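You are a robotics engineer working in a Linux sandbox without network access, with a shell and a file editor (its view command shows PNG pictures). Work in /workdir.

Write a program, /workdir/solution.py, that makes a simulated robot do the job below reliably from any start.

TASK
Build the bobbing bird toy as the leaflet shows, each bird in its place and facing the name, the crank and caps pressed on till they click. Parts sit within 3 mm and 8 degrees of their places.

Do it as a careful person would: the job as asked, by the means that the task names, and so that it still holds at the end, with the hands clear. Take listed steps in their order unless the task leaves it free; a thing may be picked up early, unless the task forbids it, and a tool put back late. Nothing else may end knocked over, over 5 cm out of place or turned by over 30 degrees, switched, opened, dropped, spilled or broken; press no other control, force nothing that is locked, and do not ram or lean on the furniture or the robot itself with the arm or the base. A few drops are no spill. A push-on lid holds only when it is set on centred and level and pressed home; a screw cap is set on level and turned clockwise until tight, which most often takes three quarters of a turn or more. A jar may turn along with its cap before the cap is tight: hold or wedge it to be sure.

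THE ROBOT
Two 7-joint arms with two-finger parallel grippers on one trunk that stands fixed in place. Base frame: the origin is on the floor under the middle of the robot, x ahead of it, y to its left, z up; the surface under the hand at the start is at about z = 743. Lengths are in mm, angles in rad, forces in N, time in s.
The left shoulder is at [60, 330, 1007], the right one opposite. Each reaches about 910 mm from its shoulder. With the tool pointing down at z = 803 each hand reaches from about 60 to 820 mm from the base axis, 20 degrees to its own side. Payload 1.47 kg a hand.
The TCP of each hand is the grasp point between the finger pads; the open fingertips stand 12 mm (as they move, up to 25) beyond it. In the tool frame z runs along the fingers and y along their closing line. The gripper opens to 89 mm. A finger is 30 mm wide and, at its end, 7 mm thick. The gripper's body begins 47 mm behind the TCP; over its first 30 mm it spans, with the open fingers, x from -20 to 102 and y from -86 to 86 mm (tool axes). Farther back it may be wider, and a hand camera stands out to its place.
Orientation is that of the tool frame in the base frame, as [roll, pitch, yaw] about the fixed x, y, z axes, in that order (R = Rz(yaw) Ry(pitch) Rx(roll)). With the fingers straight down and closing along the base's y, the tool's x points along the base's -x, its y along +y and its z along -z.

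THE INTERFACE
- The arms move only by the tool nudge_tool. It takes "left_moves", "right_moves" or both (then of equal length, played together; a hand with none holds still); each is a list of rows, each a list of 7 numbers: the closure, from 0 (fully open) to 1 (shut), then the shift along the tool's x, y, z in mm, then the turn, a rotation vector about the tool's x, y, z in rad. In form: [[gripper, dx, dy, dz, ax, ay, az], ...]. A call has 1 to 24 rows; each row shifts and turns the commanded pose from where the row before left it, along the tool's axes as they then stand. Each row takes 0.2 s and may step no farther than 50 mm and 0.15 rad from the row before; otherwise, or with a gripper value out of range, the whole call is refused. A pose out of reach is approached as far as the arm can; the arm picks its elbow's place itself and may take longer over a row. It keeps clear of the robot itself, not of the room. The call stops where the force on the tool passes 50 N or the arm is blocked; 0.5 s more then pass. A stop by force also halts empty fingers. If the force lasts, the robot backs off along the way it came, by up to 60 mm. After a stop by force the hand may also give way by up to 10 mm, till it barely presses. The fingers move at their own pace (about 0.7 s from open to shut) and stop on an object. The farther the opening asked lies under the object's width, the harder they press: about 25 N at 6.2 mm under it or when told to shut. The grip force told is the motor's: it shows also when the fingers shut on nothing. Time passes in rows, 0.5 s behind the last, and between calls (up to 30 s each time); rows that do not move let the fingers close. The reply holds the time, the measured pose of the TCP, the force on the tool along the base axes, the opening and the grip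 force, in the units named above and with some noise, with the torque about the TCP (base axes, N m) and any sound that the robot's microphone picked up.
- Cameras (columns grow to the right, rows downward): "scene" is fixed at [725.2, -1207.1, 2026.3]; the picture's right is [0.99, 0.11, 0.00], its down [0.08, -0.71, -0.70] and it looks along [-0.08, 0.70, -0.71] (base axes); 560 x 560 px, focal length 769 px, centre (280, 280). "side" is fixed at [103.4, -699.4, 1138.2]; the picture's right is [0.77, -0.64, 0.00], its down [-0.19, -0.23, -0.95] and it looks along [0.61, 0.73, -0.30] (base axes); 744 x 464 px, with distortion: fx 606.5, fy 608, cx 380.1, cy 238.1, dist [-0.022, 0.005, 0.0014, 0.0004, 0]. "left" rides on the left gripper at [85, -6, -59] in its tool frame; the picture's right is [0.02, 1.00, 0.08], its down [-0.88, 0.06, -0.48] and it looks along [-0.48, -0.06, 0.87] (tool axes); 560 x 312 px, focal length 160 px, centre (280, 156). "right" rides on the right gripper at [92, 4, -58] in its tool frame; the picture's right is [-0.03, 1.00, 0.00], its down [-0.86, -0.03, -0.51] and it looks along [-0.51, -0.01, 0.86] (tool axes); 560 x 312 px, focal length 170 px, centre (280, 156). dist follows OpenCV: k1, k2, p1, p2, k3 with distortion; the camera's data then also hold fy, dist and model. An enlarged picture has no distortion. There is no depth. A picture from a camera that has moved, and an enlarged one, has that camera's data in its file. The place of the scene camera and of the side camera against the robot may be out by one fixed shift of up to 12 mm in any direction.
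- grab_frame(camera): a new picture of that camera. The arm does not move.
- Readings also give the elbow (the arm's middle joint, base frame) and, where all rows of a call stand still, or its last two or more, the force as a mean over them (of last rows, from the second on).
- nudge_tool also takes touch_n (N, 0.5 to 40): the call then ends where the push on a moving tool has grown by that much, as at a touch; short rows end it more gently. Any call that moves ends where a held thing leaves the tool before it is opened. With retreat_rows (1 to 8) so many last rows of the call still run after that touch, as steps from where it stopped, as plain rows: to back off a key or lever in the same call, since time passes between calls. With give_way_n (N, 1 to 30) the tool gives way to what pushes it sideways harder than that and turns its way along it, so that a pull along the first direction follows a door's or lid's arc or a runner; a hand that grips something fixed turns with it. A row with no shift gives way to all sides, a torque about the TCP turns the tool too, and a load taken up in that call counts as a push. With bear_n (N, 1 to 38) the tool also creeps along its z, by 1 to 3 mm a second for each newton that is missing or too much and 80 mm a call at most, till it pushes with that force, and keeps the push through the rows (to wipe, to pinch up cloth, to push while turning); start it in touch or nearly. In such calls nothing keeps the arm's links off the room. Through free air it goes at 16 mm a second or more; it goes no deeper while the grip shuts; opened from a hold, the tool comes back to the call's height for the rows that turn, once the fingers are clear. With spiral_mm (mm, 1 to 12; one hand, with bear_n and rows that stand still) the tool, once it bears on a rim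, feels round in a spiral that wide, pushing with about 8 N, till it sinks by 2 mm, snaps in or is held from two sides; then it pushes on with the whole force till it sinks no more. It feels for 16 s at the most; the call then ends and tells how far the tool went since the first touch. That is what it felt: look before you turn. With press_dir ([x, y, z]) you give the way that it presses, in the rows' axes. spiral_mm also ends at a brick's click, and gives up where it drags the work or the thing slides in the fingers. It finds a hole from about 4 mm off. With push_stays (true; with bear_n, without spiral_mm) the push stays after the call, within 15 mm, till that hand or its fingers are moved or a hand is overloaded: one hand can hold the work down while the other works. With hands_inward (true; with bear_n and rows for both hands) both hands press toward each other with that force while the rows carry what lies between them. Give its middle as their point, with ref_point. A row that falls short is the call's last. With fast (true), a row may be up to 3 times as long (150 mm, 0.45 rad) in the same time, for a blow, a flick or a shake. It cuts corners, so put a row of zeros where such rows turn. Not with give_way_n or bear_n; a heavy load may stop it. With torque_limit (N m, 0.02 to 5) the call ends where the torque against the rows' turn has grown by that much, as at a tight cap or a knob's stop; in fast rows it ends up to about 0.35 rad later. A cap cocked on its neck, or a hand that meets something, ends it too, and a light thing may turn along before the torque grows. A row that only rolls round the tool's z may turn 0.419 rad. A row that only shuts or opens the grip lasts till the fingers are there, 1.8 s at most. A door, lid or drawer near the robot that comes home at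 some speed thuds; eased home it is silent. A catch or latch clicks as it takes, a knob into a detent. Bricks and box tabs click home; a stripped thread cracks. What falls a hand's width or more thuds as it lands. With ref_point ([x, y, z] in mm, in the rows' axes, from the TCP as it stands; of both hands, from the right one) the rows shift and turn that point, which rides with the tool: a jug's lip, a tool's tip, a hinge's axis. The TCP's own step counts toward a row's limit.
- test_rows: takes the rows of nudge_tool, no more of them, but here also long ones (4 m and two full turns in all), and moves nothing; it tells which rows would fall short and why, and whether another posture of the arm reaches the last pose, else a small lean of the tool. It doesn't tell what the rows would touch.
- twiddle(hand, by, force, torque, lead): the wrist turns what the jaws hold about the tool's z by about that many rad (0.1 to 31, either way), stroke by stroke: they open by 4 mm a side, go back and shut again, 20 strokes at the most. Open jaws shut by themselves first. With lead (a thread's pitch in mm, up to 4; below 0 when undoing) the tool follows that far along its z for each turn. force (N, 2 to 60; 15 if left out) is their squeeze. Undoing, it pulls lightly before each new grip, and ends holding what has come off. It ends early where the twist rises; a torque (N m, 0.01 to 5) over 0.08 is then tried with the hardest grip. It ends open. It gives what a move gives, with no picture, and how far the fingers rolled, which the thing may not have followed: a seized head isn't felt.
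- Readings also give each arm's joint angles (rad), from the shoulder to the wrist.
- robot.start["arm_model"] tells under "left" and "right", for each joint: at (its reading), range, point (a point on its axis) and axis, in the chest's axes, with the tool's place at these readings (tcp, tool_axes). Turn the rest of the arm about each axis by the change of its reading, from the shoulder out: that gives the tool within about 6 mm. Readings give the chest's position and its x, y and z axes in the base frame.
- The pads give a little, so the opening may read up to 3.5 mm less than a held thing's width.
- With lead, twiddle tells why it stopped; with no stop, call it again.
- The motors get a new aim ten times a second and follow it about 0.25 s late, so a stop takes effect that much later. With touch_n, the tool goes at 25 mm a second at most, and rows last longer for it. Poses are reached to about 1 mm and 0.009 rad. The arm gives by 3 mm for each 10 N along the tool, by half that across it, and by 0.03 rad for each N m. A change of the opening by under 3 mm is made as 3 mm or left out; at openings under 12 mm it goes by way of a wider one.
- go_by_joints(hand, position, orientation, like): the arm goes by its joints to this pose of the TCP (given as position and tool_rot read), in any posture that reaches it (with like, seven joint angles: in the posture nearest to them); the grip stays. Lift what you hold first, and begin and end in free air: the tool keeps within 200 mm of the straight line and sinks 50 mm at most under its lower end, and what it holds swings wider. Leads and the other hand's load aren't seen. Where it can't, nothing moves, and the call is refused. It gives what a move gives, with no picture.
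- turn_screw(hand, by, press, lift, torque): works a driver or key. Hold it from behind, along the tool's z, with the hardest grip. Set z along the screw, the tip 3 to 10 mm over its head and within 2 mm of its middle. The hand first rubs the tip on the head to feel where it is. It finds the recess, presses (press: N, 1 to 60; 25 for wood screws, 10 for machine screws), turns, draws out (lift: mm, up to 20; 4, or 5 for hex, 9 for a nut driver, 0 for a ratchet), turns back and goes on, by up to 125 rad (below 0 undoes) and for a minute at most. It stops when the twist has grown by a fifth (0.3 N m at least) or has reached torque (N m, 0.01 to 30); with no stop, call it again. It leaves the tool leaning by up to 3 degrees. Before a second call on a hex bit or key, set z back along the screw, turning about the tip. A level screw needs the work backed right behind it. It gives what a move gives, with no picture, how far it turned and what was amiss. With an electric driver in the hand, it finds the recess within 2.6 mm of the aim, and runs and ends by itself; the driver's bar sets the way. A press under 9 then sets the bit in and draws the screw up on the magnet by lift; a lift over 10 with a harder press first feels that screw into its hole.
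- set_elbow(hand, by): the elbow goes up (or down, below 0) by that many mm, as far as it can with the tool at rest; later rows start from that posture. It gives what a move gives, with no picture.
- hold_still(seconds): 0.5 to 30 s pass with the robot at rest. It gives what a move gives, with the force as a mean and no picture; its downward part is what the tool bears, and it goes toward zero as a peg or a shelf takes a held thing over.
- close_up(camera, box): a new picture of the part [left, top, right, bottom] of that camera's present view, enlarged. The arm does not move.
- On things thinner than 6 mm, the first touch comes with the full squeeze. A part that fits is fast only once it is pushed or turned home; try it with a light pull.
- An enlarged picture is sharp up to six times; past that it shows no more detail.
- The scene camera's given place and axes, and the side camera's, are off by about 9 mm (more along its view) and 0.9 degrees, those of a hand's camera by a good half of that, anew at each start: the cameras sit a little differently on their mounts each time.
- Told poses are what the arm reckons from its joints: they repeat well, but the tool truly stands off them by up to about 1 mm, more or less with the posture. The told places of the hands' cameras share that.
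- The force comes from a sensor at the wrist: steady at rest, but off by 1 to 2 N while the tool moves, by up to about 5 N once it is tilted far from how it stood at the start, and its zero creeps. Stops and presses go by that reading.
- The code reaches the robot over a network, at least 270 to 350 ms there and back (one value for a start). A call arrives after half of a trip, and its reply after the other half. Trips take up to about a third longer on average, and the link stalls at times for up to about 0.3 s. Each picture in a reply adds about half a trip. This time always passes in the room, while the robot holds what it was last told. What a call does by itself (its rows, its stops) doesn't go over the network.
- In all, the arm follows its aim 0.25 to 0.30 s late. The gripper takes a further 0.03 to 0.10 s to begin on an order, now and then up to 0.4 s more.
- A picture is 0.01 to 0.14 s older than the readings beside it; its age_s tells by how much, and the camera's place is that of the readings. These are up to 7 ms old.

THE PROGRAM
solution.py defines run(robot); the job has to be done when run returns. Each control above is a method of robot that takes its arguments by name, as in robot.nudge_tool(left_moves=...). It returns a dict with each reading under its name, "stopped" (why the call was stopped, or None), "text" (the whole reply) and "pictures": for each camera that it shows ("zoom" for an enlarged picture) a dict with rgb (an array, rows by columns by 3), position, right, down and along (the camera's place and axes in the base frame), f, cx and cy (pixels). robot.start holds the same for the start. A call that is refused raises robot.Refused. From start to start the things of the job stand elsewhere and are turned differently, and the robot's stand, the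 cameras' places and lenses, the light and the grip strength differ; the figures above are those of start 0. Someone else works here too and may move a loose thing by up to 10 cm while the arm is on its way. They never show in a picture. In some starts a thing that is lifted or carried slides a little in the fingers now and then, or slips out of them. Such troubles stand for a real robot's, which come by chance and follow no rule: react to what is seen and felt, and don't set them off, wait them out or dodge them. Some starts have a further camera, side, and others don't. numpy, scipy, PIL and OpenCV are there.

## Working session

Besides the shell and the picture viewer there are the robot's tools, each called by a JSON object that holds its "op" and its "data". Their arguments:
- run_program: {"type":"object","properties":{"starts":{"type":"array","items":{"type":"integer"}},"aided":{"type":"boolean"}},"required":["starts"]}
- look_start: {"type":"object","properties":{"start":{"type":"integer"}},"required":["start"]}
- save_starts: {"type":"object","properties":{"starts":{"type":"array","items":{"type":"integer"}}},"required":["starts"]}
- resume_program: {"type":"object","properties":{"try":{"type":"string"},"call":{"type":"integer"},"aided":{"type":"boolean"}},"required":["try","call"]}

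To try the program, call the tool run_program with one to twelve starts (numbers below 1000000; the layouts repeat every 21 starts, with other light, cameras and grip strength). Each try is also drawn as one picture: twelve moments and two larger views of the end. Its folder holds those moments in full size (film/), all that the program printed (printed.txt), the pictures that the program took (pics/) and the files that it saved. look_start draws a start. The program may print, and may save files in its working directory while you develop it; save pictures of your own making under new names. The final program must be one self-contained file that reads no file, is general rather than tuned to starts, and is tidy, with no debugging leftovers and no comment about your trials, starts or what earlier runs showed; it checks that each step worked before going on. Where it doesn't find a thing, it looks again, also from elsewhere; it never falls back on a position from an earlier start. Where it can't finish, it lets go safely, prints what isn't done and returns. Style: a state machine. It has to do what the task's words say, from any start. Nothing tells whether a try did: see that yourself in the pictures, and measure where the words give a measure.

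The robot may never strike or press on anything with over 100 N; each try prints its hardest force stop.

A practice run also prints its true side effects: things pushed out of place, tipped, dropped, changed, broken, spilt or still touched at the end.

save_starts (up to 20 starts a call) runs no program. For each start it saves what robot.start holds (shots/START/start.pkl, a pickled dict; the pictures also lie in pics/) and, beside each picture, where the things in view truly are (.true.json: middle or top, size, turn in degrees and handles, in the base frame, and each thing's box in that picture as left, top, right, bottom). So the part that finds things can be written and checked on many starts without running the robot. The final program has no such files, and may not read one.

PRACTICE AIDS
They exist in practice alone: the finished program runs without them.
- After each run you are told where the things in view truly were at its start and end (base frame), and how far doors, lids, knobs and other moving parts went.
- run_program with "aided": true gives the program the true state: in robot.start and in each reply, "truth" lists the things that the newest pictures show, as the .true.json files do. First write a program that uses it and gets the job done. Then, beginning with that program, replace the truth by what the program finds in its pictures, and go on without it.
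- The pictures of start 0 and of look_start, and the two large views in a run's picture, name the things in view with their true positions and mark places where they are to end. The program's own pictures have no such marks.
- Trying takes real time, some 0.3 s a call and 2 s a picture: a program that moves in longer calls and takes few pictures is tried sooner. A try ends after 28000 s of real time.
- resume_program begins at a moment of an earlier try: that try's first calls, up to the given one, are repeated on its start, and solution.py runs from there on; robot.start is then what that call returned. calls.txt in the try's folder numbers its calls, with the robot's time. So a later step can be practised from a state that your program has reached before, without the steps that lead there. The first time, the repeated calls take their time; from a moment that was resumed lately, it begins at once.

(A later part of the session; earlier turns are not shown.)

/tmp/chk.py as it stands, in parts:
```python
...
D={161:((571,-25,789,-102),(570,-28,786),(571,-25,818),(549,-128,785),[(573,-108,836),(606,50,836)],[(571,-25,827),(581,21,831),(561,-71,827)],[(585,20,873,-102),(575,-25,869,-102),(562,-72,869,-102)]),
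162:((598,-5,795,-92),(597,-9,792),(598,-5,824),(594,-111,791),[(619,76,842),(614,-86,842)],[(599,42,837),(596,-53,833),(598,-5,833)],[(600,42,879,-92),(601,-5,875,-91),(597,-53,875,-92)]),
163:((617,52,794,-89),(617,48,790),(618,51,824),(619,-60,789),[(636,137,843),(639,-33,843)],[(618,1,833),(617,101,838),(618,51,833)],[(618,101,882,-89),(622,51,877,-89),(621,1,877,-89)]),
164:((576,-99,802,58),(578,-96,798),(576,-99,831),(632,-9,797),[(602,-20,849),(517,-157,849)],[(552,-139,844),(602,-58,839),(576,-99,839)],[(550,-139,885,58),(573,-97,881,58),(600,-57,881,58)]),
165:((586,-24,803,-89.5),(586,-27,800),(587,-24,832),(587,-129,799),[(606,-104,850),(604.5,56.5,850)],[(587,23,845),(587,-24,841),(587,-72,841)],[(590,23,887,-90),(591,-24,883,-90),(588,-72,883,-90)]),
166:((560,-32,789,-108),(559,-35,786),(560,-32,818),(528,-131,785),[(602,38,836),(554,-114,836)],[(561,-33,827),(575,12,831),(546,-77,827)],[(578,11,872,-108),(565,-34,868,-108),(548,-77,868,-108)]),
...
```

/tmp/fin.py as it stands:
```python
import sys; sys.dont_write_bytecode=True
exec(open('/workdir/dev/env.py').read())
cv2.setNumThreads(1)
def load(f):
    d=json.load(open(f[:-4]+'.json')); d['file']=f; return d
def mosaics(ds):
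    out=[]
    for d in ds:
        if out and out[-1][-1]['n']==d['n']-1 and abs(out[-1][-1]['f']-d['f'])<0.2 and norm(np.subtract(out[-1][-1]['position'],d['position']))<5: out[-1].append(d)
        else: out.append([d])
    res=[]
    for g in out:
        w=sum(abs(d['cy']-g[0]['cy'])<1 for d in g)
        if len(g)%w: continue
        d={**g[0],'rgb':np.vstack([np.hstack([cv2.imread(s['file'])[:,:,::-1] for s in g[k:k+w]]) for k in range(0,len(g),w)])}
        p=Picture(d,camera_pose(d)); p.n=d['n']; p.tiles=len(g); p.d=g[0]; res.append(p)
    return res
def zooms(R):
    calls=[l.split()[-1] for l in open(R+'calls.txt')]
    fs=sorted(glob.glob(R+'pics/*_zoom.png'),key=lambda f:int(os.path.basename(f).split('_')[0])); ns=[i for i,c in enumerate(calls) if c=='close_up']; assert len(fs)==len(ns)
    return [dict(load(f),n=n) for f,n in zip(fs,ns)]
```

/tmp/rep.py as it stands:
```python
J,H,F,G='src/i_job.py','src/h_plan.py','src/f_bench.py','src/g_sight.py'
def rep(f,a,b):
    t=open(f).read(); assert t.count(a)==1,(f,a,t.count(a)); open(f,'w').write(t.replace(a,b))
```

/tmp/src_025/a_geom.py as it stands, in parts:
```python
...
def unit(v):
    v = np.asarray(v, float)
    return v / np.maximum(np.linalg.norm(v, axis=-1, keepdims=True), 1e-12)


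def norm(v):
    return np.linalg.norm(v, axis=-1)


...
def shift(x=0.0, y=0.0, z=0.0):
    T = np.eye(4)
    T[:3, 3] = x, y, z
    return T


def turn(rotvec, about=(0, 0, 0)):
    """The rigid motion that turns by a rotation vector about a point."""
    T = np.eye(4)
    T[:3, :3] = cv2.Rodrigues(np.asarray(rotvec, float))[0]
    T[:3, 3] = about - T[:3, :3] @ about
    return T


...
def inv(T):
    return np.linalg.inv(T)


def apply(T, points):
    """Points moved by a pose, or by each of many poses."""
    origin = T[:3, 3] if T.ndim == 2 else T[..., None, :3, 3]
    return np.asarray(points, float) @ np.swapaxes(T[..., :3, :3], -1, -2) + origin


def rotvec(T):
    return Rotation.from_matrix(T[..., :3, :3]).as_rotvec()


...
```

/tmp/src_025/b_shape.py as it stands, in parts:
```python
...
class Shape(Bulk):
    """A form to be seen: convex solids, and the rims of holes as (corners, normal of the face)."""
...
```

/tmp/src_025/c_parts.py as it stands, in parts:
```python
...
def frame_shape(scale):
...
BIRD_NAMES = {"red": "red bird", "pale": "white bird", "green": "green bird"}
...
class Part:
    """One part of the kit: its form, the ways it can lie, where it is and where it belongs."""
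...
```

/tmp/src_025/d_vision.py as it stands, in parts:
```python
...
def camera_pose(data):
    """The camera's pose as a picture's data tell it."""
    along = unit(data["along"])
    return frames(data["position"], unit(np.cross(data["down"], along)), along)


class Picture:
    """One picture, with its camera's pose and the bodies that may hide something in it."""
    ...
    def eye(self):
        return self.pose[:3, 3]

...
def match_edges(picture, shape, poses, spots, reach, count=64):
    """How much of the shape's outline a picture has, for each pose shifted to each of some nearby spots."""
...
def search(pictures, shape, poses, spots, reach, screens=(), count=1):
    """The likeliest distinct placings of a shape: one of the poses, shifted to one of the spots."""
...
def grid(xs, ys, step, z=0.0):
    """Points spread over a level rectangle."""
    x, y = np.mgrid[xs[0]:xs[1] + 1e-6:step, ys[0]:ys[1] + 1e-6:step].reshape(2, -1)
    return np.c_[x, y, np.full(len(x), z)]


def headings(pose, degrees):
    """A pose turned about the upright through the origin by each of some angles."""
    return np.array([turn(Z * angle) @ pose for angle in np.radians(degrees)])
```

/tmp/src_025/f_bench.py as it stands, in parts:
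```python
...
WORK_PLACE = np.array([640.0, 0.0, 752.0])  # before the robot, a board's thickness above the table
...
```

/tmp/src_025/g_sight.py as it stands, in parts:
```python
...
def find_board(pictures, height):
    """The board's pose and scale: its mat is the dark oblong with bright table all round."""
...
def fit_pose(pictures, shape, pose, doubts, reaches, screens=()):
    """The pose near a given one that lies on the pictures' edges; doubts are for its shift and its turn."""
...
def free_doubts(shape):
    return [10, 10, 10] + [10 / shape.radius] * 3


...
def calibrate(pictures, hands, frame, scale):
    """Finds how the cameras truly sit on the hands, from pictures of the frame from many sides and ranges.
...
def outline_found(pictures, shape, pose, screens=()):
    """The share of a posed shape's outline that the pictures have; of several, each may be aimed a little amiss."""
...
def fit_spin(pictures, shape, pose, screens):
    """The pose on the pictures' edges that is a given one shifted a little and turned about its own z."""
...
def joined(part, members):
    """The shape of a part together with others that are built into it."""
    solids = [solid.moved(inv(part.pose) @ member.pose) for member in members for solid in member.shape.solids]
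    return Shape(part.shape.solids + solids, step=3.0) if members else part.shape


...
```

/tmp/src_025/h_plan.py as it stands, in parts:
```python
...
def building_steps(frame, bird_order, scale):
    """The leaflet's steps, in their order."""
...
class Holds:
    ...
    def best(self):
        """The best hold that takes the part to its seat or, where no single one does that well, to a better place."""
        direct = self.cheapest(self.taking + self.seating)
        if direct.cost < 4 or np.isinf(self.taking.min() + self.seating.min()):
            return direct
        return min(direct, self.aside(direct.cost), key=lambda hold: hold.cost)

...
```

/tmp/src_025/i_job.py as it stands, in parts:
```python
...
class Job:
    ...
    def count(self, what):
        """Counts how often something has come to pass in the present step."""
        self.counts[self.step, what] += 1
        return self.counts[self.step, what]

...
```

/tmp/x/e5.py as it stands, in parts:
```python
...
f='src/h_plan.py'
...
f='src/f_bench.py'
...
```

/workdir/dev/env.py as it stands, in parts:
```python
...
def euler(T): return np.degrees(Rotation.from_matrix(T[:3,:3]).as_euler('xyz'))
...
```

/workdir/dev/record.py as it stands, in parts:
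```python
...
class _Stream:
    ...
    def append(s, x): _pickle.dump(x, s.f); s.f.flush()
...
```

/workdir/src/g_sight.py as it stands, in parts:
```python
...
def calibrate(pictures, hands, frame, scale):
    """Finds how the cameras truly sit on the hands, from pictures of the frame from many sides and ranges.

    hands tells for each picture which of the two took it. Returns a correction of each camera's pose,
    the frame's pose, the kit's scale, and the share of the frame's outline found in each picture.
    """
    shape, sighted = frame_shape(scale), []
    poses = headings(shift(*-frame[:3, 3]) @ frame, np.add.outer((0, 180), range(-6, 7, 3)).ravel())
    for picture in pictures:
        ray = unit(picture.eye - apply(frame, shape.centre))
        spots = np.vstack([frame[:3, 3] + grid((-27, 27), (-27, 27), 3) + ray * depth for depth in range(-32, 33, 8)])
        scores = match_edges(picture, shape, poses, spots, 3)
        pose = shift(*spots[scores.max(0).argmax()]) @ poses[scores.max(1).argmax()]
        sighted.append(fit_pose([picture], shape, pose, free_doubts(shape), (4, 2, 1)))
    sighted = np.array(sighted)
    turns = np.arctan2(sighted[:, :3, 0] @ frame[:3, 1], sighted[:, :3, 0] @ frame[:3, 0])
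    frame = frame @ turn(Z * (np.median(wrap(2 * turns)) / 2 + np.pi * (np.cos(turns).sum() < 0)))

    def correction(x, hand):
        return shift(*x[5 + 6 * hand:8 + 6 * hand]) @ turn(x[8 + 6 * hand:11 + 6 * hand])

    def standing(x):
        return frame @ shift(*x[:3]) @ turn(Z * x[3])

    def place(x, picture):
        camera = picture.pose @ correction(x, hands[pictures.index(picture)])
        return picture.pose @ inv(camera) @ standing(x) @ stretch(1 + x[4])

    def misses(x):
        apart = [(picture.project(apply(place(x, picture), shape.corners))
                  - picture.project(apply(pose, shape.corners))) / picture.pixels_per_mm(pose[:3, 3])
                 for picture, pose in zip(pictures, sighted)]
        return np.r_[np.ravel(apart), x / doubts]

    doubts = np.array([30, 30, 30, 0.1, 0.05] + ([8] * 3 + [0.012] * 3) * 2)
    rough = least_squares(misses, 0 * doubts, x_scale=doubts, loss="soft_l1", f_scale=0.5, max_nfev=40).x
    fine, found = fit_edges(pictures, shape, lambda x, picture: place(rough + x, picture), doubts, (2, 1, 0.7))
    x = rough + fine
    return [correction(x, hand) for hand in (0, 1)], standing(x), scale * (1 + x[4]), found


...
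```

```bash
cd /workdir && cat >> /tmp/fin.py <<'EOF'
def pic(d):
    p=Picture(dict(d,rgb=cv2.imread(d['file'])[:,:,::-1].copy()),camera_pose(d)); p.n=d['n']; return p
def stops(Z_):
    out=[]
    for d in Z_:
        if out and out[-1][-1]['n']==d['n']-1: out[-1].append(d)
        else: out.append([d])
    return out
def cal_input(S,k):
    S=S[17*k:17*k+17]; first=[pic(d) for d in S[0]]; assert len(first)==4
    P=[(pic(g[-1]),int(i>=8)) for i,g in enumerate(S[1:]) if i%8<5 or abs(g[-1]['f']-g[0]['f'])>3]
    board,scale,_=find_board(first[:2],WORK_PLACE[2]); sh=frame_shape(scale)
    pose=search(first[2:4],sh,headings(np.eye(4),range(0,180,6)),apply(board,grid((-160,100),(-240,240),6)),5)[0][1]
    return [p for p,_ in P],[h for _,h in P],pose,scale
EOF
cat > /tmp/t8.py <<'EOF'
exec(open('/tmp/fin.py').read())
from multiprocessing import Pool
def one(s):
    R=f'/workdir/runs/025_start{s}/'; S=stops(zooms(R)); out=[]
    for k in range(1+open(R+'printed.txt').read().count("don't agree")):
        P,Hs,pose,scale=cal_input(S,k)
        fixes,q,sc,found=calibrate(P,Hs,pose,scale)
        out.append(f'{s} {k} rough {pose[:3,3].round()} {euler(pose)[2]:.0f} {scale:.3f} -> {q[:3,3].round(1)} {euler(q)[2]:.1f} {sc:.3f} {found} \n      '+str([np.r_[f[:3,3],1000*rotvec(f)].round(1) for f in fixes]))
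    print('\n'.join(out),flush=True)
with Pool(2) as P: P.map(one,[163,165,171,161,162,164,166,167,168,169,170,172],1)
EOF
OMP_NUM_THREADS=1 python /tmp/t8.py
```

```text
163 0 rough [607.  65. 752.] 90 0.970 -> [617.6  51.3 743.7] -89.8 1.025 [0.76 0.89 0.89 0.91 0.92 0.96 0.89 0.91 0.12 0.16 0.38 0.14 0.26 0.04 0.07 0.15] 
      [array([-3.3,  7.2, -5.9,  4.4,  4.2, -3.2]), array([-17.9,  37.5,  -4. , 118.5,  54. ,   8.2])]
163 1 rough [609.  65. 752.] 90 0.969 -> [617.2  51.2 743.9] -89.8 1.025 [0.8  0.94 0.95 0.93 0.92 0.9  0.96 0.9  0.93 0.91 0.89 0.85 0.94 0.89] 
      [array([-3.5,  7.3, -5.9,  3.8,  4.6, -2.8]), array([-0.2,  0.8, -1.4, -5.1, -6.8,  9.4])]
165 0 rough [590. -23. 750.] 90 0.975 -> [585.8 -23.2 756.2] -89.6 0.973 [0.93 0.95 0.95 0.89 0.94 0.92 0.95 0.56 0.17 0.26 0.29 0.27 0.09 0.27 0.19 0.09] 
      [array([-0.6,  2.5, -6.5,  5.7, -0.7, -1.2]), array([-28.2,  38.4,  -8.2, 111.8,  84. ,   7.3])]
165 1 rough [588. -26. 751.] 90 0.967 -> [585.9 -23.1 756.4] -89.6 0.972 [0.9  0.93 0.92 0.79 0.93 0.94 0.67 0.84 0.93 0.78 0.93 0.89 0.94 0.97 0.93 0.91] 
      [array([-0.7,  2.5, -6.5,  5.3, -0. , -1.8]), array([-2.6,  2.7,  0.3,  0.4, 11. ,  1.7])]
161 0 rough [571. -20. 748.] 78 0.966 -> [573.7 -24.1 741.9] -101.9 0.970 [0.91 0.93 0.81 0.92 0.89 0.94 0.96 0.91 0.78 0.93 0.92 0.91 0.89 0.84] 
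      [array([-0.5, -1.7,  5.8, -2.2,  1. , -1. ]), array([ 0.5, -0.2,  6. , -3.7, -2.2, -1.5])]
162 0 rough [598.   3. 749.] 90 0.967 -> [597.4  -3.8 748.2] -91.4 0.973 [0.92 0.92 0.91 0.79 0.91 0.89 0.88 0.73 0.73 0.88 0.93 0.93 0.94 0.96 0.93 0.83] 
      [array([-6.3,  4.5,  1.1,  8.3,  3.8,  1.8]), array([ -3.9,   2.3, -18. ,   5.8,  -2.9,  -2.8])]
171 0 rough [632. -11. 749.] 96 0.994 -> [630.9 -22.1 747. ] -86.5 1.008 [0.77 0.92 0.81 0.9  0.76 0.86 0.89 0.8  0.79 0.94 0.92 0.89 0.9  0.91 0.92] 
      [array([-3.9,  4.5, -7.8,  8.3, -5.7, -5.4]), array([-2.8, -1.5,  6.1, -4.9, -0.4, -0.9])]
171 1 rough [633. -11. 751.] 96 1.000 -> [630.8 -22.3 746.8] -86.6 1.009 [0.86 0.86 0.82 0.86 0.84 0.74 0.83 0.84 0.55 0.74 0.61 0.77 0.45 0.83 0.43 0.18] 
      [array([-3.6,  4.3, -7.8,  8.6, -6.3, -4.2]), array([ -0.3,  -0. ,   3.3,  -1.2, -12.3,  -0.1])]
171 2 rough [633. -11. 749.] 96 0.992 -> [630.8 -21.9 747.1] -86.5 1.008 [0.91 0.93 0.85 0.88 0.77 0.87 0.87 0.79 0.93 0.9  0.92 0.88 0.92 0.93] 
      [array([-3.9,  4.5, -7.6,  7.7, -5.5, -6.1]), array([-3.2, -1.7,  6.1, -5.9,  0.6, -1.5])]
164 0 rough [569. -97. 755.] 60 0.976 -> [574.  -99.7 754.3] 58.3 0.973 [0.93 0.92 0.91 0.94 0.78 0.87 0.82 0.76 0.9  0.89 0.94 0.82 0.93 0.91] 
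      [array([  3. ,  -1.7,  -2.9,  11.1,   4. , -10. ]), array([-2.6, -3.6,  7.1,  0.8, -0.8,  2.4])]
166 0 rough [561. -31. 748.] 72 0.972 -> [564.2 -26.3 743. ] -107.6 0.958 [0.89 0.84 0.9  0.9  0.88 0.91 0.73 0.9  0.92 0.92 0.93 0.92 0.9  0.87 0.88 0.9 ] 
      [array([ 2.4, -2.5,  0.4,  5.5,  1.2, 10.6]), array([ -2.9,   4.8, -10.6,   0.4,  -4.2,  -2.9])]
167 0 rough [554. 146. 753.] 108 0.973 -> [554.4 150.  754.2] 107.6 0.950 [0.92 0.96 0.94 0.91 0.74 0.92 0.87 0.92 0.8  0.86 0.92 0.83 0.91 0.9  0.92] 
      [array([-0.4, -1.6,  9.7,  4.1,  7.5, -1.2]), array([-0.1,  1.5,  6.7,  4.6,  1.6,  0.8])]
168 0 rough [ 612. -100.  753.] 90 0.981 -> [ 615.9 -106.7  755.2] 89.5 0.977 [0.89 0.93 0.93 0.9  0.92 0.94 0.94 0.96 0.84 0.91 0.81 0.87 0.9  0.91 0.87 0.96] 
      [array([ 0.6,  2.9, 12.5, -0.2,  0.3,  6.4]), array([-6.9,  0.7,  6.2, -2.6,  0.8, 12. ])]
169 0 rough [645. 103. 746.] 126 0.936 -> [652.6 106.2 742.9] -51.6 0.948 [0.93 0.95 0.89 0.88 0.92 0.83 0.94 0.8  0.95 0.96 0.93 0.9  0.93 0.85 0.91] 
      [array([ 2.3, -0.6,  1.4, -2.8,  8.8, -2.3]), array([  2.5,  -1.5,   6.5, -13.9,  -4. ,  -5.8])]
170 0 rough [583.  36. 753.] 102 0.978 -> [588.5  36.4 750.4] -78.3 0.992 [0.82 0.94 0.88 0.81 0.91 0.91 0.9  0.82 0.9  0.94 0.91 0.9  0.83 0.92 0.9  0.9 ] 
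      [array([ 1.1,  3.4, -5.7,  8.1, 10.7,  5.4]), array([-4.8, -0.4,  9.2,  1.4, -4.1,  5.7])]
172 0 rough [550. -49. 750.] 90 1.013 -> [550.4 -47.3 748.1] -91.5 1.010 [0.93 0.94 0.82 0.83 0.95 0.84 0.75 0.66 0.9  0.83 0.82 0.94 0.93 0.8  0.96] 
      [array([-2. , -5.8,  8.6, -2.9, -5.9, 10.7]), array([ 1.1,  4.5, 12.5, -0.7, -5.4,  5. ])]
```

```bash
cd /workdir && cat > /tmp/t9.py <<'EOF'
exec(open('/tmp/fin.py').read())
from multiprocessing import Pool
def one(a):
    s,k=a
    R=f'/workdir/runs/025_start{s}/'; S=stops(zooms(R)); out=[str(a)]
    pictures,Hs,frame,scale=cal_input(S,k)
    shape=frame_shape(scale)
    poses = headings(shift(*-frame[:3, 3]) @ frame, np.add.outer((0, 180), range(-6, 7, 3)).ravel())
    for picture,h in zip(pictures,Hs):
        ray = unit(picture.eye - apply(frame, shape.centre))
        spots = np.vstack([frame[:3, 3] + grid((-27, 27), (-27, 27), 3) + ray * depth for depth in range(-32, 33, 8)])
        scores = match_edges(picture, shape, poses, spots, 3)
        pose = shift(*spots[scores.max(0).argmax()]) @ poses[scores.max(1).argmax()]
        q=fit_pose([picture], shape, pose, free_doubts(shape), (4, 2, 1))
        out.append(f' {h} {scores[:5].max():.2f} {scores[5:].max():.2f} {q[:3,3].round()} {euler(q).round()} {outline_found([picture],shape,q):.2f} {outline_found([picture],shape,q@turn(Z*np.pi)):.2f}')
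    print('\n'.join(out),flush=True)
with Pool(2) as P: P.map(one,[(163,0),(165,0),(171,0),(171,1)],1)
EOF
OMP_NUM_THREADS=1 python /tmp/t9.py
```

```text
(163, 0)
 0 0.80 0.88 [617.  54. 754.] [ -0.  -0. -90.] 0.78 0.64
 0 0.80 0.90 [614.  57. 750.] [ -0.  -0. -90.] 0.89 0.78
 0 0.82 0.91 [624.  50. 751.] [ -0.  -0. -90.] 0.91 0.79
 0 0.69 0.76 [609.  47. 752.] [  0.   0. -90.] 0.92 0.84
 0 0.86 0.93 [615.  50. 753.] [  0.   0. -90.] 0.92 0.82
 0 0.59 0.63 [611.  47. 753.] [ -0.   0. -90.] 0.96 0.87
 0 0.83 0.91 [618.  57. 757.] [ -0.   0. -90.] 0.90 0.78
 0 0.81 0.95 [616.  72. 753.] [  0.  -0. -90.] 0.91 0.80
 1 0.76 0.83 [619.  48. 759.] [  0.  -1. -89.] 0.95 0.81
 1 0.79 0.86 [618.  54. 759.] [ -0.  -0. -89.] 0.93 0.84
 1 0.79 0.87 [623.  51. 756.] [  0.   0. -89.] 0.77 0.64
 1 0.79 0.84 [617.  56. 759.] [  0.   1. -89.] 0.91 0.79
 1 0.76 0.86 [609.  54. 757.] [ -0.  -0. -89.] 0.93 0.79
 1 0.27 0.26 [612.  49. 755.] [-1.  0. 91.] 0.82 0.86
 1 0.78 0.90 [624.  31. 760.] [  1.  -0. -89.] 0.92 0.79
 1 0.77 0.84 [614.  34. 762.] [  0.  -0. -89.] 0.94 0.82
(165, 0)
 0 0.84 0.87 [587. -27. 750.] [  0.  -0. -90.] 0.92 0.81
 0 0.78 0.87 [583. -22. 749.] [ -0.  -0. -90.] 0.95 0.84
 0 0.85 0.90 [581. -27. 752.] [ -0.  -0. -90.] 0.95 0.85
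 0 0.86 0.93 [585. -24. 749.] [ -0.   0. -90.] 0.89 0.78
 0 0.81 0.91 [590. -21. 750.] [  0.   0. -90.] 0.95 0.81
 0 0.64 0.66 [585. -23. 748.] [ -0.   0. -90.] 0.93 0.84
 0 0.79 0.84 [585. -21. 749.] [ -0.  -0. -90.] 0.96 0.86
 0 0.58 0.66 [587. -26. 749.] [ -0.  -0. -90.] 0.56 0.48
 1 0.78 0.86 [589. -23. 754.] [ -0.   1. -90.] 0.94 0.81
 1 0.85 0.89 [589. -23. 755.] [ -0.   0. -90.] 0.93 0.84
 1 0.81 0.91 [586. -21. 754.] [ -1.   0. -90.] 0.76 0.65
 1 0.82 0.90 [584. -22. 754.] [ -1.  -0. -90.] 0.92 0.81
 1 0.81 0.85 [585. -25. 753.] [  0.  -0. -90.] 0.93 0.80
 1 0.45 0.43 [588. -26. 719.] [-2. -1. 90.] 0.56 0.57
 1 0.83 0.92 [589. -20. 757.] [ -0.   1. -90.] 0.90 0.77
 1 0.87 0.95 [587. -26. 753.] [  0.  -0. -90.] 0.93 0.81
(171, 0)
 0 0.73 0.81 [632. -25. 742.] [ -0.  -0. -87.] 0.77 0.63
 0 0.79 0.87 [633. -28. 742.] [ -0.  -1. -87.] 0.92 0.83
 0 0.73 0.83 [628. -29. 744.] [ -1.  -0. -87.] 0.81 0.69
 0 0.81 0.86 [631. -30. 745.] [ -0.  -0. -87.] 0.91 0.80
 0 0.80 0.88 [625. -17. 741.] [  0.   1. -87.] 0.78 0.65
 0 0.59 0.64 [625. -18. 737.] [  0.   1. -87.] 0.87 0.79
 0 0.76 0.83 [629. -23. 741.] [ -1.  -0. -86.] 0.89 0.79
 0 0.79 0.86 [639. -21. 745.] [  0.  -1. -87.] 0.80 0.70
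 1 0.80 0.90 [627. -24. 757.] [  0.  -0. -87.] 0.79 0.63
 1 0.77 0.81 [637. -26. 754.] [  0.  -0. -87.] 0.94 0.82
 1 0.84 0.86 [632. -27. 757.] [  0.   0. -87.] 0.93 0.83
 1 0.81 0.87 [634. -19. 757.] [  0.   0. -86.] 0.89 0.79
 1 0.81 0.87 [633. -20. 757.] [  0.   0. -87.] 0.90 0.80
 1 0.47 0.48 [636. -19. 755.] [  0.   0. -87.] 0.91 0.79
 1 0.81 0.88 [635. -27. 758.] [  0.  -0. -87.] 0.92 0.80
(171, 1)
 0 0.78 0.81 [634. -27. 742.] [ -0.  -1. -87.] 0.86 0.79
 0 0.78 0.80 [628. -22. 741.] [ -1.   0. -86.] 0.86 0.79
 0 0.77 0.85 [622. -27. 743.] [ -1.  -0. -87.] 0.88 0.78
 0 0.78 0.86 [624. -19. 740.] [ -0.   0. -87.] 0.86 0.75
 0 0.71 0.77 [635. -19. 741.] [  1.   1. -86.] 0.85 0.72
 0 0.77 0.84 [626. -29. 745.] [ -1.  -0. -87.] 0.75 0.63
 0 0.78 0.87 [628. -26. 743.] [ -1.  -0. -87.] 0.84 0.72
 0 0.75 0.80 [629. -23. 740.] [ -1.  -0. -86.] 0.84 0.77
 1 0.79 0.87 [636. -21. 755.] [  0.   0. -86.] 0.90 0.80
 1 0.87 0.91 [633. -25. 756.] [  0.   0. -87.] 0.89 0.81
 1 0.82 0.92 [637. -24. 754.] [  0.   0. -87.] 0.82 0.70
 1 0.80 0.86 [629. -21. 756.] [ -0.   0. -86.] 0.95 0.85
 1 0.77 0.85 [624. -21. 754.] [ -0.  -0. -87.] 0.92 0.79
 1 0.77 0.85 [627. -21. 757.] [ -0.   0. -86.] 0.80 0.68
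 1 0.47 0.47 [634. -20. 756.] [-0. -0. 94.] 0.90 0.96
 1 0.82 0.91 [630. -32. 753.] [  0.  -0. -87.] 0.91 0.80
```

```bash
cd /workdir && python - <<'EOF'
exec(open('/tmp/rep.py').read())
rep(G,"    shape, sighted = frame_shape(scale), []\n","    shape, sighted, weights = frame_shape(scale), [], []\n")
rep(G,"""        sighted.append(fit_pose([picture], shape, pose, free_doubts(shape), (4, 2, 1)))
""","""        sighted.append(fit_pose([picture], shape, pose, free_doubts(shape), (4, 2, 1)))
        weights.append(scores.max() ** 2)
""")
rep(G,"""(np.cos(turns).sum() < 0)))
""","""(np.cos(turns).sum() < 0)))
    sighted = [pose if pose[:3, 0] @ frame[:3, 0] > 0 else pose @ turn(Z * np.pi) for pose in sighted]
""")
rep(G,"""        return np.r_[np.ravel(apart), x / doubts]
""","""        return np.r_[np.ravel(np.transpose(apart) * weights), x / doubts]
""")
rep(G,"""loss="soft_l1", f_scale=0.5, max_nfev=40)""","""loss="soft_l1", f_scale=0.5, max_nfev=100)""")
EOF
OMP_NUM_THREADS=1 python /tmp/t8.py
```

```text
165 0 rough [590. -23. 750.] 90 0.975 -> [585.9 -23.1 756.3] -89.5 0.972 [0.93 0.95 0.94 0.89 0.94 0.92 0.95 0.56 0.94 0.93 0.77 0.91 0.93 0.87 0.85 0.93] 
      [array([-0.6,  2.5, -6.4,  5.5, -0.1, -2.4]), array([-2.6,  3.1,  0.5,  0.9, 11.3,  0.8])]
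165 1 rough [588. -26. 751.] 90 0.967 -> [585.9 -23.1 756.4] -89.6 0.972 [0.9  0.93 0.92 0.79 0.93 0.94 0.67 0.84 0.93 0.78 0.92 0.89 0.94 0.97 0.93 0.91] 
      [array([-0.7,  2.5, -6.5,  5.3, -0.1, -1.8]), array([-2.6,  2.7,  0.3,  0.4, 11. ,  1.7])]
163 0 rough [607.  65. 752.] 90 0.970 -> [617.1  51.3 743.8] -89.9 1.025 [0.75 0.89 0.9  0.91 0.92 0.96 0.89 0.91 0.95 0.93 0.74 0.9  0.93 0.92 0.91 0.93] 
      [array([-3.3,  7.3, -5.8,  4.5,  4. , -2.5]), array([-0.1,  0.7, -1.4, -4.2, -8.2,  9.4])]
163 1 rough [609.  65. 752.] 90 0.969 -> [617.2  51.2 743.9] -89.8 1.025 [0.8  0.94 0.95 0.93 0.92 0.9  0.96 0.9  0.93 0.91 0.89 0.85 0.94 0.89] 
      [array([-3.5,  7.3, -5.9,  3.8,  4.6, -2.8]), array([-0.2,  0.8, -1.4, -5.1, -6.8,  9.4])]
161 0 rough [571. -20. 748.] 78 0.966 -> [573.7 -24.1 741.9] -101.9 0.970 [0.91 0.93 0.81 0.92 0.89 0.94 0.96 0.91 0.78 0.93 0.92 0.91 0.89 0.85] 
      [array([-0.5, -1.7,  5.8, -2.2,  1. , -1. ]), array([ 0.5, -0.2,  6. , -3.7, -2.2, -1.5])]
162 0 rough [598.   3. 749.] 90 0.967 -> [597.4  -3.8 748.2] -91.4 0.973 [0.92 0.92 0.91 0.79 0.91 0.89 0.88 0.73 0.73 0.88 0.93 0.93 0.94 0.96 0.93 0.83] 
      [array([-6.3,  4.5,  1.1,  8.3,  3.9,  1.8]), array([ -3.9,   2.3, -18. ,   5.8,  -2.9,  -2.8])]
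164 0 rough [569. -97. 755.] 60 0.976 -> [574.  -99.7 754.3] 58.3 0.973 [0.93 0.92 0.91 0.94 0.78 0.87 0.82 0.76 0.9  0.89 0.94 0.82 0.93 0.91] 
      [array([  3. ,  -1.7,  -2.9,  11.1,   4. , -10. ]), array([-2.6, -3.6,  7.1,  0.8, -0.8,  2.4])]
171 0 rough [632. -11. 749.] 96 0.994 -> [630.9 -22.1 747. ] -86.5 1.008 [0.77 0.92 0.81 0.9  0.76 0.86 0.89 0.8  0.79 0.94 0.92 0.89 0.9  0.91 0.92] 
      [array([-3.9,  4.5, -7.8,  8.3, -5.7, -5.4]), array([-2.8, -1.6,  6.1, -4.9, -0.4, -0.9])]
171 1 rough [633. -11. 751.] 96 1.000 -> [630.8 -22.1 747.1] -86.5 1.009 [0.86 0.87 0.81 0.86 0.84 0.75 0.83 0.84 0.9  0.89 0.82 0.93 0.92 0.78 0.95 0.9 ] 
      [array([-3.8,  4.4, -7.8,  8.5, -5.8, -5.3]), array([-2.8, -1.4,  6.2, -5.1, -0.4, -1. ])]
171 2 rough [633. -11. 749.] 96 0.992 -> [630.8 -21.9 747.1] -86.5 1.008 [0.91 0.93 0.85 0.88 0.77 0.87 0.87 0.79 0.93 0.9  0.93 0.88 0.92 0.93] 
      [array([-3.9,  4.5, -7.6,  7.7, -5.5, -6.1]), array([-3.2, -1.7,  6.1, -5.9,  0.6, -1.5])]
166 0 rough [561. -31. 748.] 72 0.972 -> [564.2 -26.3 743. ] -107.6 0.958 [0.89 0.84 0.9  0.9  0.88 0.91 0.73 0.9  0.92 0.92 0.93 0.92 0.9  0.87 0.87 0.9 ] 
      [array([ 2.4, -2.5,  0.4,  5.5,  1.2, 10.6]), array([ -2.9,   4.8, -10.6,   0.4,  -4.2,  -2.9])]
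167 0 rough [554. 146. 753.] 108 0.973 -> [554.4 150.  754.2] 107.6 0.950 [0.92 0.96 0.94 0.9  0.75 0.92 0.87 0.92 0.8  0.86 0.92 0.83 0.91 0.9  0.92] 
      [array([-0.4, -1.6,  9.7,  4.1,  7.5, -1.2]), array([-0.1,  1.5,  6.7,  4.6,  1.6,  0.8])]
168 0 rough [ 612. -100.  753.] 90 0.981 -> [ 615.9 -106.7  755.2] 89.5 0.977 [0.89 0.93 0.93 0.9  0.92 0.94 0.94 0.96 0.84 0.91 0.81 0.87 0.9  0.91 0.87 0.96] 
      [array([ 0.6,  2.9, 12.5, -0.2,  0.3,  6.4]), array([-6.9,  0.7,  6.2, -2.6,  0.8, 12. ])]
169 0 rough [645. 103. 746.] 126 0.936 -> [652.6 106.2 742.9] -51.6 0.948 [0.93 0.95 0.89 0.88 0.92 0.83 0.94 0.8  0.95 0.96 0.93 0.9  0.93 0.85 0.91] 
      [array([ 2.3, -0.6,  1.4, -2.8,  8.8, -2.3]), array([  2.5,  -1.5,   6.5, -13.9,  -4. ,  -5.8])]
172 0 rough [550. -49. 750.] 90 1.013 -> [550.4 -47.3 748.4] -91.5 1.010 [0.93 0.94 0.82 0.83 0.95 0.84 0.76 0.94 0.9  0.83 0.82 0.94 0.93 0.81 0.96] 
      [array([-1.8, -5.6,  8.3, -2.9, -5.9, 10.7]), array([ 1.2,  4.7, 12.2, -0.7, -5.3,  4.9])]
170 0 rough [583.  36. 753.] 102 0.978 -> [588.5  36.4 750.4] -78.3 0.992 [0.82 0.94 0.88 0.82 0.91 0.91 0.9  0.82 0.9  0.94 0.91 0.9  0.83 0.92 0.9  0.9 ] 
      [array([ 1.1,  3.4, -5.7,  8.1, 10.7,  5.4]), array([-4.8, -0.4,  9.2,  1.4, -4.1,  5.7])]
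```

```bash
cd /workdir && cat > /tmp/meas2.py <<'EOF'
exec(open('/tmp/fin.py').read())
from multiprocessing import Pool
np.set_printoptions(suppress=True,precision=1,linewidth=200)
RUN=sys.argv[1]
src=open('/tmp/chk%s.py'%RUN).read(); exec(src[:src.index('ph=')])
def one(s):
    R=f'/workdir/runs/{RUN}_start{s}/'; S=stops(zooms(R)); out=[]
    P,Hs,pose,scale=cal_input(S,open(R+'printed.txt').read().count("looking:"))
    fixes,pose,scale,found=calibrate(P,Hs,pose,scale)
    def join(g):
        w=sum(abs(d['cy']-g[0]['cy'])<5 for d in g)
        d={**g[0],'rgb':np.vstack([np.hstack([cv2.imread(x['file'])[:,:,::-1] for x in g[k:k+w]]) for k in range(0,len(g),w)])}
        return Picture(d,camera_pose(d))
    late=[join(g) for g in S[-5:-2]]; knob=[join(g) for g in S[-2:]]
    f=D[s][0]; fr=Part('frame',scale); F=turn(Z*np.radians(f[3])); F[:3,3]=*f[:2],pose[2,3]; fr.pose=F
    steps=building_steps(fr,['red','pale','green'],scale); parts=[]
    for st in steps:
        paint=[k for k,v in BIRD_NAMES.items() if v==st.name]
        parts.append(Part('bird',scale,paint[0]) if paint else Part(st.name,scale))
    told=[p.pose for p in late]; best=None
    for fix in fixes:
        for p,t in zip(late,told): p.pose=t@fix
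        fr.pose=F
        for _ in range(2): fr.pose=fit_pose(late,fr.shape,fr.pose,[10,10,1,1e-5,1e-5,.1],(4,2,1,.6),[(q.shape,st.seat) for q,st in zip(parts,steps)])
        sc=np.mean([outline_found([p],fr.shape,fr.pose,[(q.shape,st.seat) for q,st in zip(parts,steps)]) for p in late])
        if best is None or sc>best[0]: best=(sc,fix,fr.pose)
    for p,t in zip(late,told): p.pose=t@best[1]
    for p in knob: p.pose=p.pose@best[1]
    fr.pose=best[2]
    for q,st in zip(parts,steps): q.pose=st.seat
    for it in range(3):
        for q in [parts[2],*parts[-3:]]:
            others=[(o.shape,o.pose) for o in parts+[fr] if o is not q]
            q.pose=fit_pose(late,q.shape,q.pose,free_doubts(q.shape),(4,2,1,.6) if not it else (1,.6),others)
        whole=joined(fr,[parts[2]])
        for p in late:
            T=fit_pose([p],whole,fr.pose,[.7]*3+[.002]*3,(1.5,1,.6),[(o.shape,o.pose) for o in parts if o is not parts[2]]); p.pose=fr.pose@inv(T)@p.pose
    line='%d scale %.3f %.2f |'%(s,scale,best[0])
    for q,st in list(zip(parts,steps))[-3:]:
        off=inv(st.seat)@q.pose; m=apply(off,q.shape.centre)-q.shape.centre
        line+=' %s %s %.1f mm (socket %.1f) %.1f deg |'%(q.name[0],m,norm(m),norm(off[:3,3]),norm(np.degrees(rotvec(off))))
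    c=parts[1]; others=[(o.shape,o.pose) for o in parts+[fr] if o is not c]
    T=fit_spin(knob,c.shape,steps[1].seat,others)
    print(line,'crank %.1f deg (%.2f)'%(57.3*rotvec(inv(steps[1].seat)@T)[2],outline_found(knob,Shape(c.shape.solids[1:],step=1.0),T,others)),flush=True)
with Pool(2) as P: P.map(one,[int(a) for a in sys.argv[2:]] or list(D),1)
EOF
cp /tmp/chk.py /tmp/chk025.py; OMP_NUM_THREADS=1 python /tmp/meas2.py 025
```

```text
161 scale 0.970 0.92 | r [ 0.3  1.4 -1.1] 1.8 mm (socket 1.1) 2.3 deg | w [-0.1  1.6 -0.4] 1.6 mm (socket 0.7) 2.2 deg | g [ 0.3 -1.6 -0.9] 1.8 mm (socket 1.5) 1.1 deg | crank 1.2 deg (0.97)
162 scale 0.973 0.89 | r [ 0.4 -2.  -0.5] 2.1 mm (socket 1.6) 1.7 deg | w [0.2 0.6 0.2] 0.7 mm (socket 0.8) 1.1 deg | g [ 0.6 -1.3 -0.4] 1.5 mm (socket 1.1) 1.3 deg | crank 0.7 deg (0.98)
163 scale 1.025 0.93 | r [ 0.3 -0.9 -1.1] 1.4 mm (socket 1.3) 0.8 deg | w [ 0.8  2.5 -0.9] 2.8 mm (socket 2.0) 1.9 deg | g [ 0.1  0.9 -0.4] 1.0 mm (socket 0.7) 0.8 deg | crank -0.6 deg (0.25)
164 scale 0.973 0.96 | r [-0.  -1.8  0.2] 1.8 mm (socket 1.2) 1.4 deg | w [-0.1  1.2  0.5] 1.3 mm (socket 0.7) 1.7 deg | g [ 0.3 -1.   0.8] 1.4 mm (socket 1.3) 0.5 deg | crank 1.9 deg (0.93)
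165 scale 0.972 0.94 | r [-0.1  1.8 -0.5] 1.8 mm (socket 1.4) 0.9 deg | w [-0.4  2.4 -0.1] 2.4 mm (socket 1.5) 2.1 deg | g [ 0.2 -0.4 -0.4] 0.6 mm (socket 0.7) 1.0 deg | crank 1.3 deg (1.00)
166 scale 0.958 0.91 | r [-0.5  2.1 -0.7] 2.3 mm (socket 1.4) 2.3 deg | w [ 0.1  2.6 -0.1] 2.6 mm (socket 1.6) 2.4 deg | g [-0.4 -0.6 -0.4] 0.8 mm (socket 0.5) 1.0 deg | crank 0.7 deg (1.00)
167 scale 0.950 0.93 | r [ 0.2  1.9 -0.7] 2.1 mm (socket 1.1) 2.7 deg | w [-0.2  2.1 -0.3] 2.1 mm (socket 1.1) 2.3 deg | g [ 0.  -0.1 -0.2] 0.3 mm (socket 0.3) 0.4 deg | crank 2.4 deg (0.97)
168 scale 0.977 0.93 | r [-0.6 -1.2 -0.4] 1.4 mm (socket 1.1) 1.0 deg | w [-0.1  2.3  0.1] 2.3 mm (socket 1.1) 2.7 deg | g [-0.2  0.8 -0. ] 0.9 mm (socket 0.3) 1.5 deg | crank 0.0 deg (1.00)
169 scale 0.948 0.90 | r [-0.1  2.4 -0.5] 2.4 mm (socket 1.6) 2.6 deg | w [0.2 2.4 0.4] 2.4 mm (socket 1.5) 2.4 deg | g [-0.3  1.2  0.1] 1.3 mm (socket 0.8) 1.1 deg | crank 1.7 deg (0.95)
170 scale 0.992 0.91 | r [ 0.3 -2.1 -1.6] 2.7 mm (socket 2.1) 2.0 deg | w [ 0.6 -2.3 -0.5] 2.4 mm (socket 1.5) 2.5 deg | g [ 0.4 -1.8 -1. ] 2.1 mm (socket 1.7) 1.5 deg | crank 4.4 deg (0.38)
171 scale 1.008 0.89 | r [-0.5 -1.6 -0.4] 1.7 mm (socket 1.3) 1.1 deg | w [-0.8  0.1  0.3] 0.8 mm (socket 0.6) 0.7 deg | g [-1.3 -2.5 -0. ] 2.9 mm (socket 1.9) 2.3 deg | crank 0.5 deg (0.97)
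172 scale 1.010 0.95 | r [-0.3 -2.  -0.6] 2.1 mm (socket 1.2) 2.3 deg | w [-0.4  0.5  0.1] 0.6 mm (socket 0.6) 0.5 deg | g [-0.4 -2.  -0. ] 2.1 mm (socket 1.0) 2.6 deg | crank -0.9 deg (0.98)
```

```bash
cd /workdir && python - <<'EOF'
exec(open('/tmp/fin.py').read())
R='/workdir/runs/025_start163/'
S=stops(zooms(R)); T=[l.split()[1] for l in open(R+'calls.txt')]
fs=[]
for g in S[34:75]:
    print(T[g[0]['n']],[os.path.basename(d['file'])[:3] for d in g],np.round(g[0]['position']))
EOF
```

```text
193.8 ['143'] [707. 119. 904.]
202.0 ['148'] [714. 118. 904.]
204.9 ['150', '151'] [623. 136. 939.]
219.3 ['159', '160'] [587. 135. 926.]
230.9 ['165'] [555. -82. 914.]
239.0 ['170'] [558. -81. 915.]
242.1 ['172'] [617.  -2. 919.]
252.7 ['178', '179'] [618.  -2. 920.]
278.7 ['194', '195'] [618.  27. 939.]
297.8 ['201'] [ 793. -124.  841.]
309.6 ['208', '209'] [ 699.   -6. 1057.]
312.8 ['211', '212'] [ 736.  -74. 1060.]
316.0 ['214', '215'] [ 780.   58. 1071.]
332.2 ['221', '222'] [ 714.   76. 1059.]
336.6 ['224', '225'] [ 563.  -84. 1037.]
340.0 ['227', '228'] [ 595.  120. 1066.]
353.1 ['232', '233', '234', '235'] [ 501.  159. 1050.]
361.0 ['237', '238', '239', '240', '241', '242'] [ 569.  356. 1051.]
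366.1 ['244', '245', '246', '247'] [ 647.  185. 1084.]
378.3 ['252', '253', '254', '255'] [ 643. -284. 1069.]
382.9 ['257', '258', '259', '260', '261', '262'] [ 570.  -23. 1060.]
390.6 ['264', '265', '266', '267', '268', '269'] [ 487. -205. 1066.]
414.1 ['275'] [575. 208. 891.]
423.1 ['280', '281'] [ 615.  281. 1042.]
428.8 ['283', '284'] [ 479.   80. 1036.]
431.7 ['286', '287'] [ 426.  261. 1066.]
452.8 ['294'] [308. 273. 888.]
461.1 ['298'] [308. 273. 888.]
464.5 ['300', '301'] [527. 141. 981.]
482.4 ['310', '311'] [617. 141. 972.]
497.1 ['316'] [563. 242. 896.]
505.2 ['320'] [562. 241. 897.]
508.0 ['322', '323', '324'] [520.  72. 952.]
531.9 ['337', '338'] [579.  72. 988.]
538.2 ['341'] [854. 116. 932.]
546.3 ['345'] [855. 119. 932.]
550.5 ['347', '348', '349'] [661. -50. 982.]
568.3 ['360', '361'] [ 690.  -51. 1022.]
573.7 ['364'] [746. 362. 938.]
581.9 ['369'] [745. 362. 938.]
589.1 ['373', '374', '375'] [524. 155. 978.]
```

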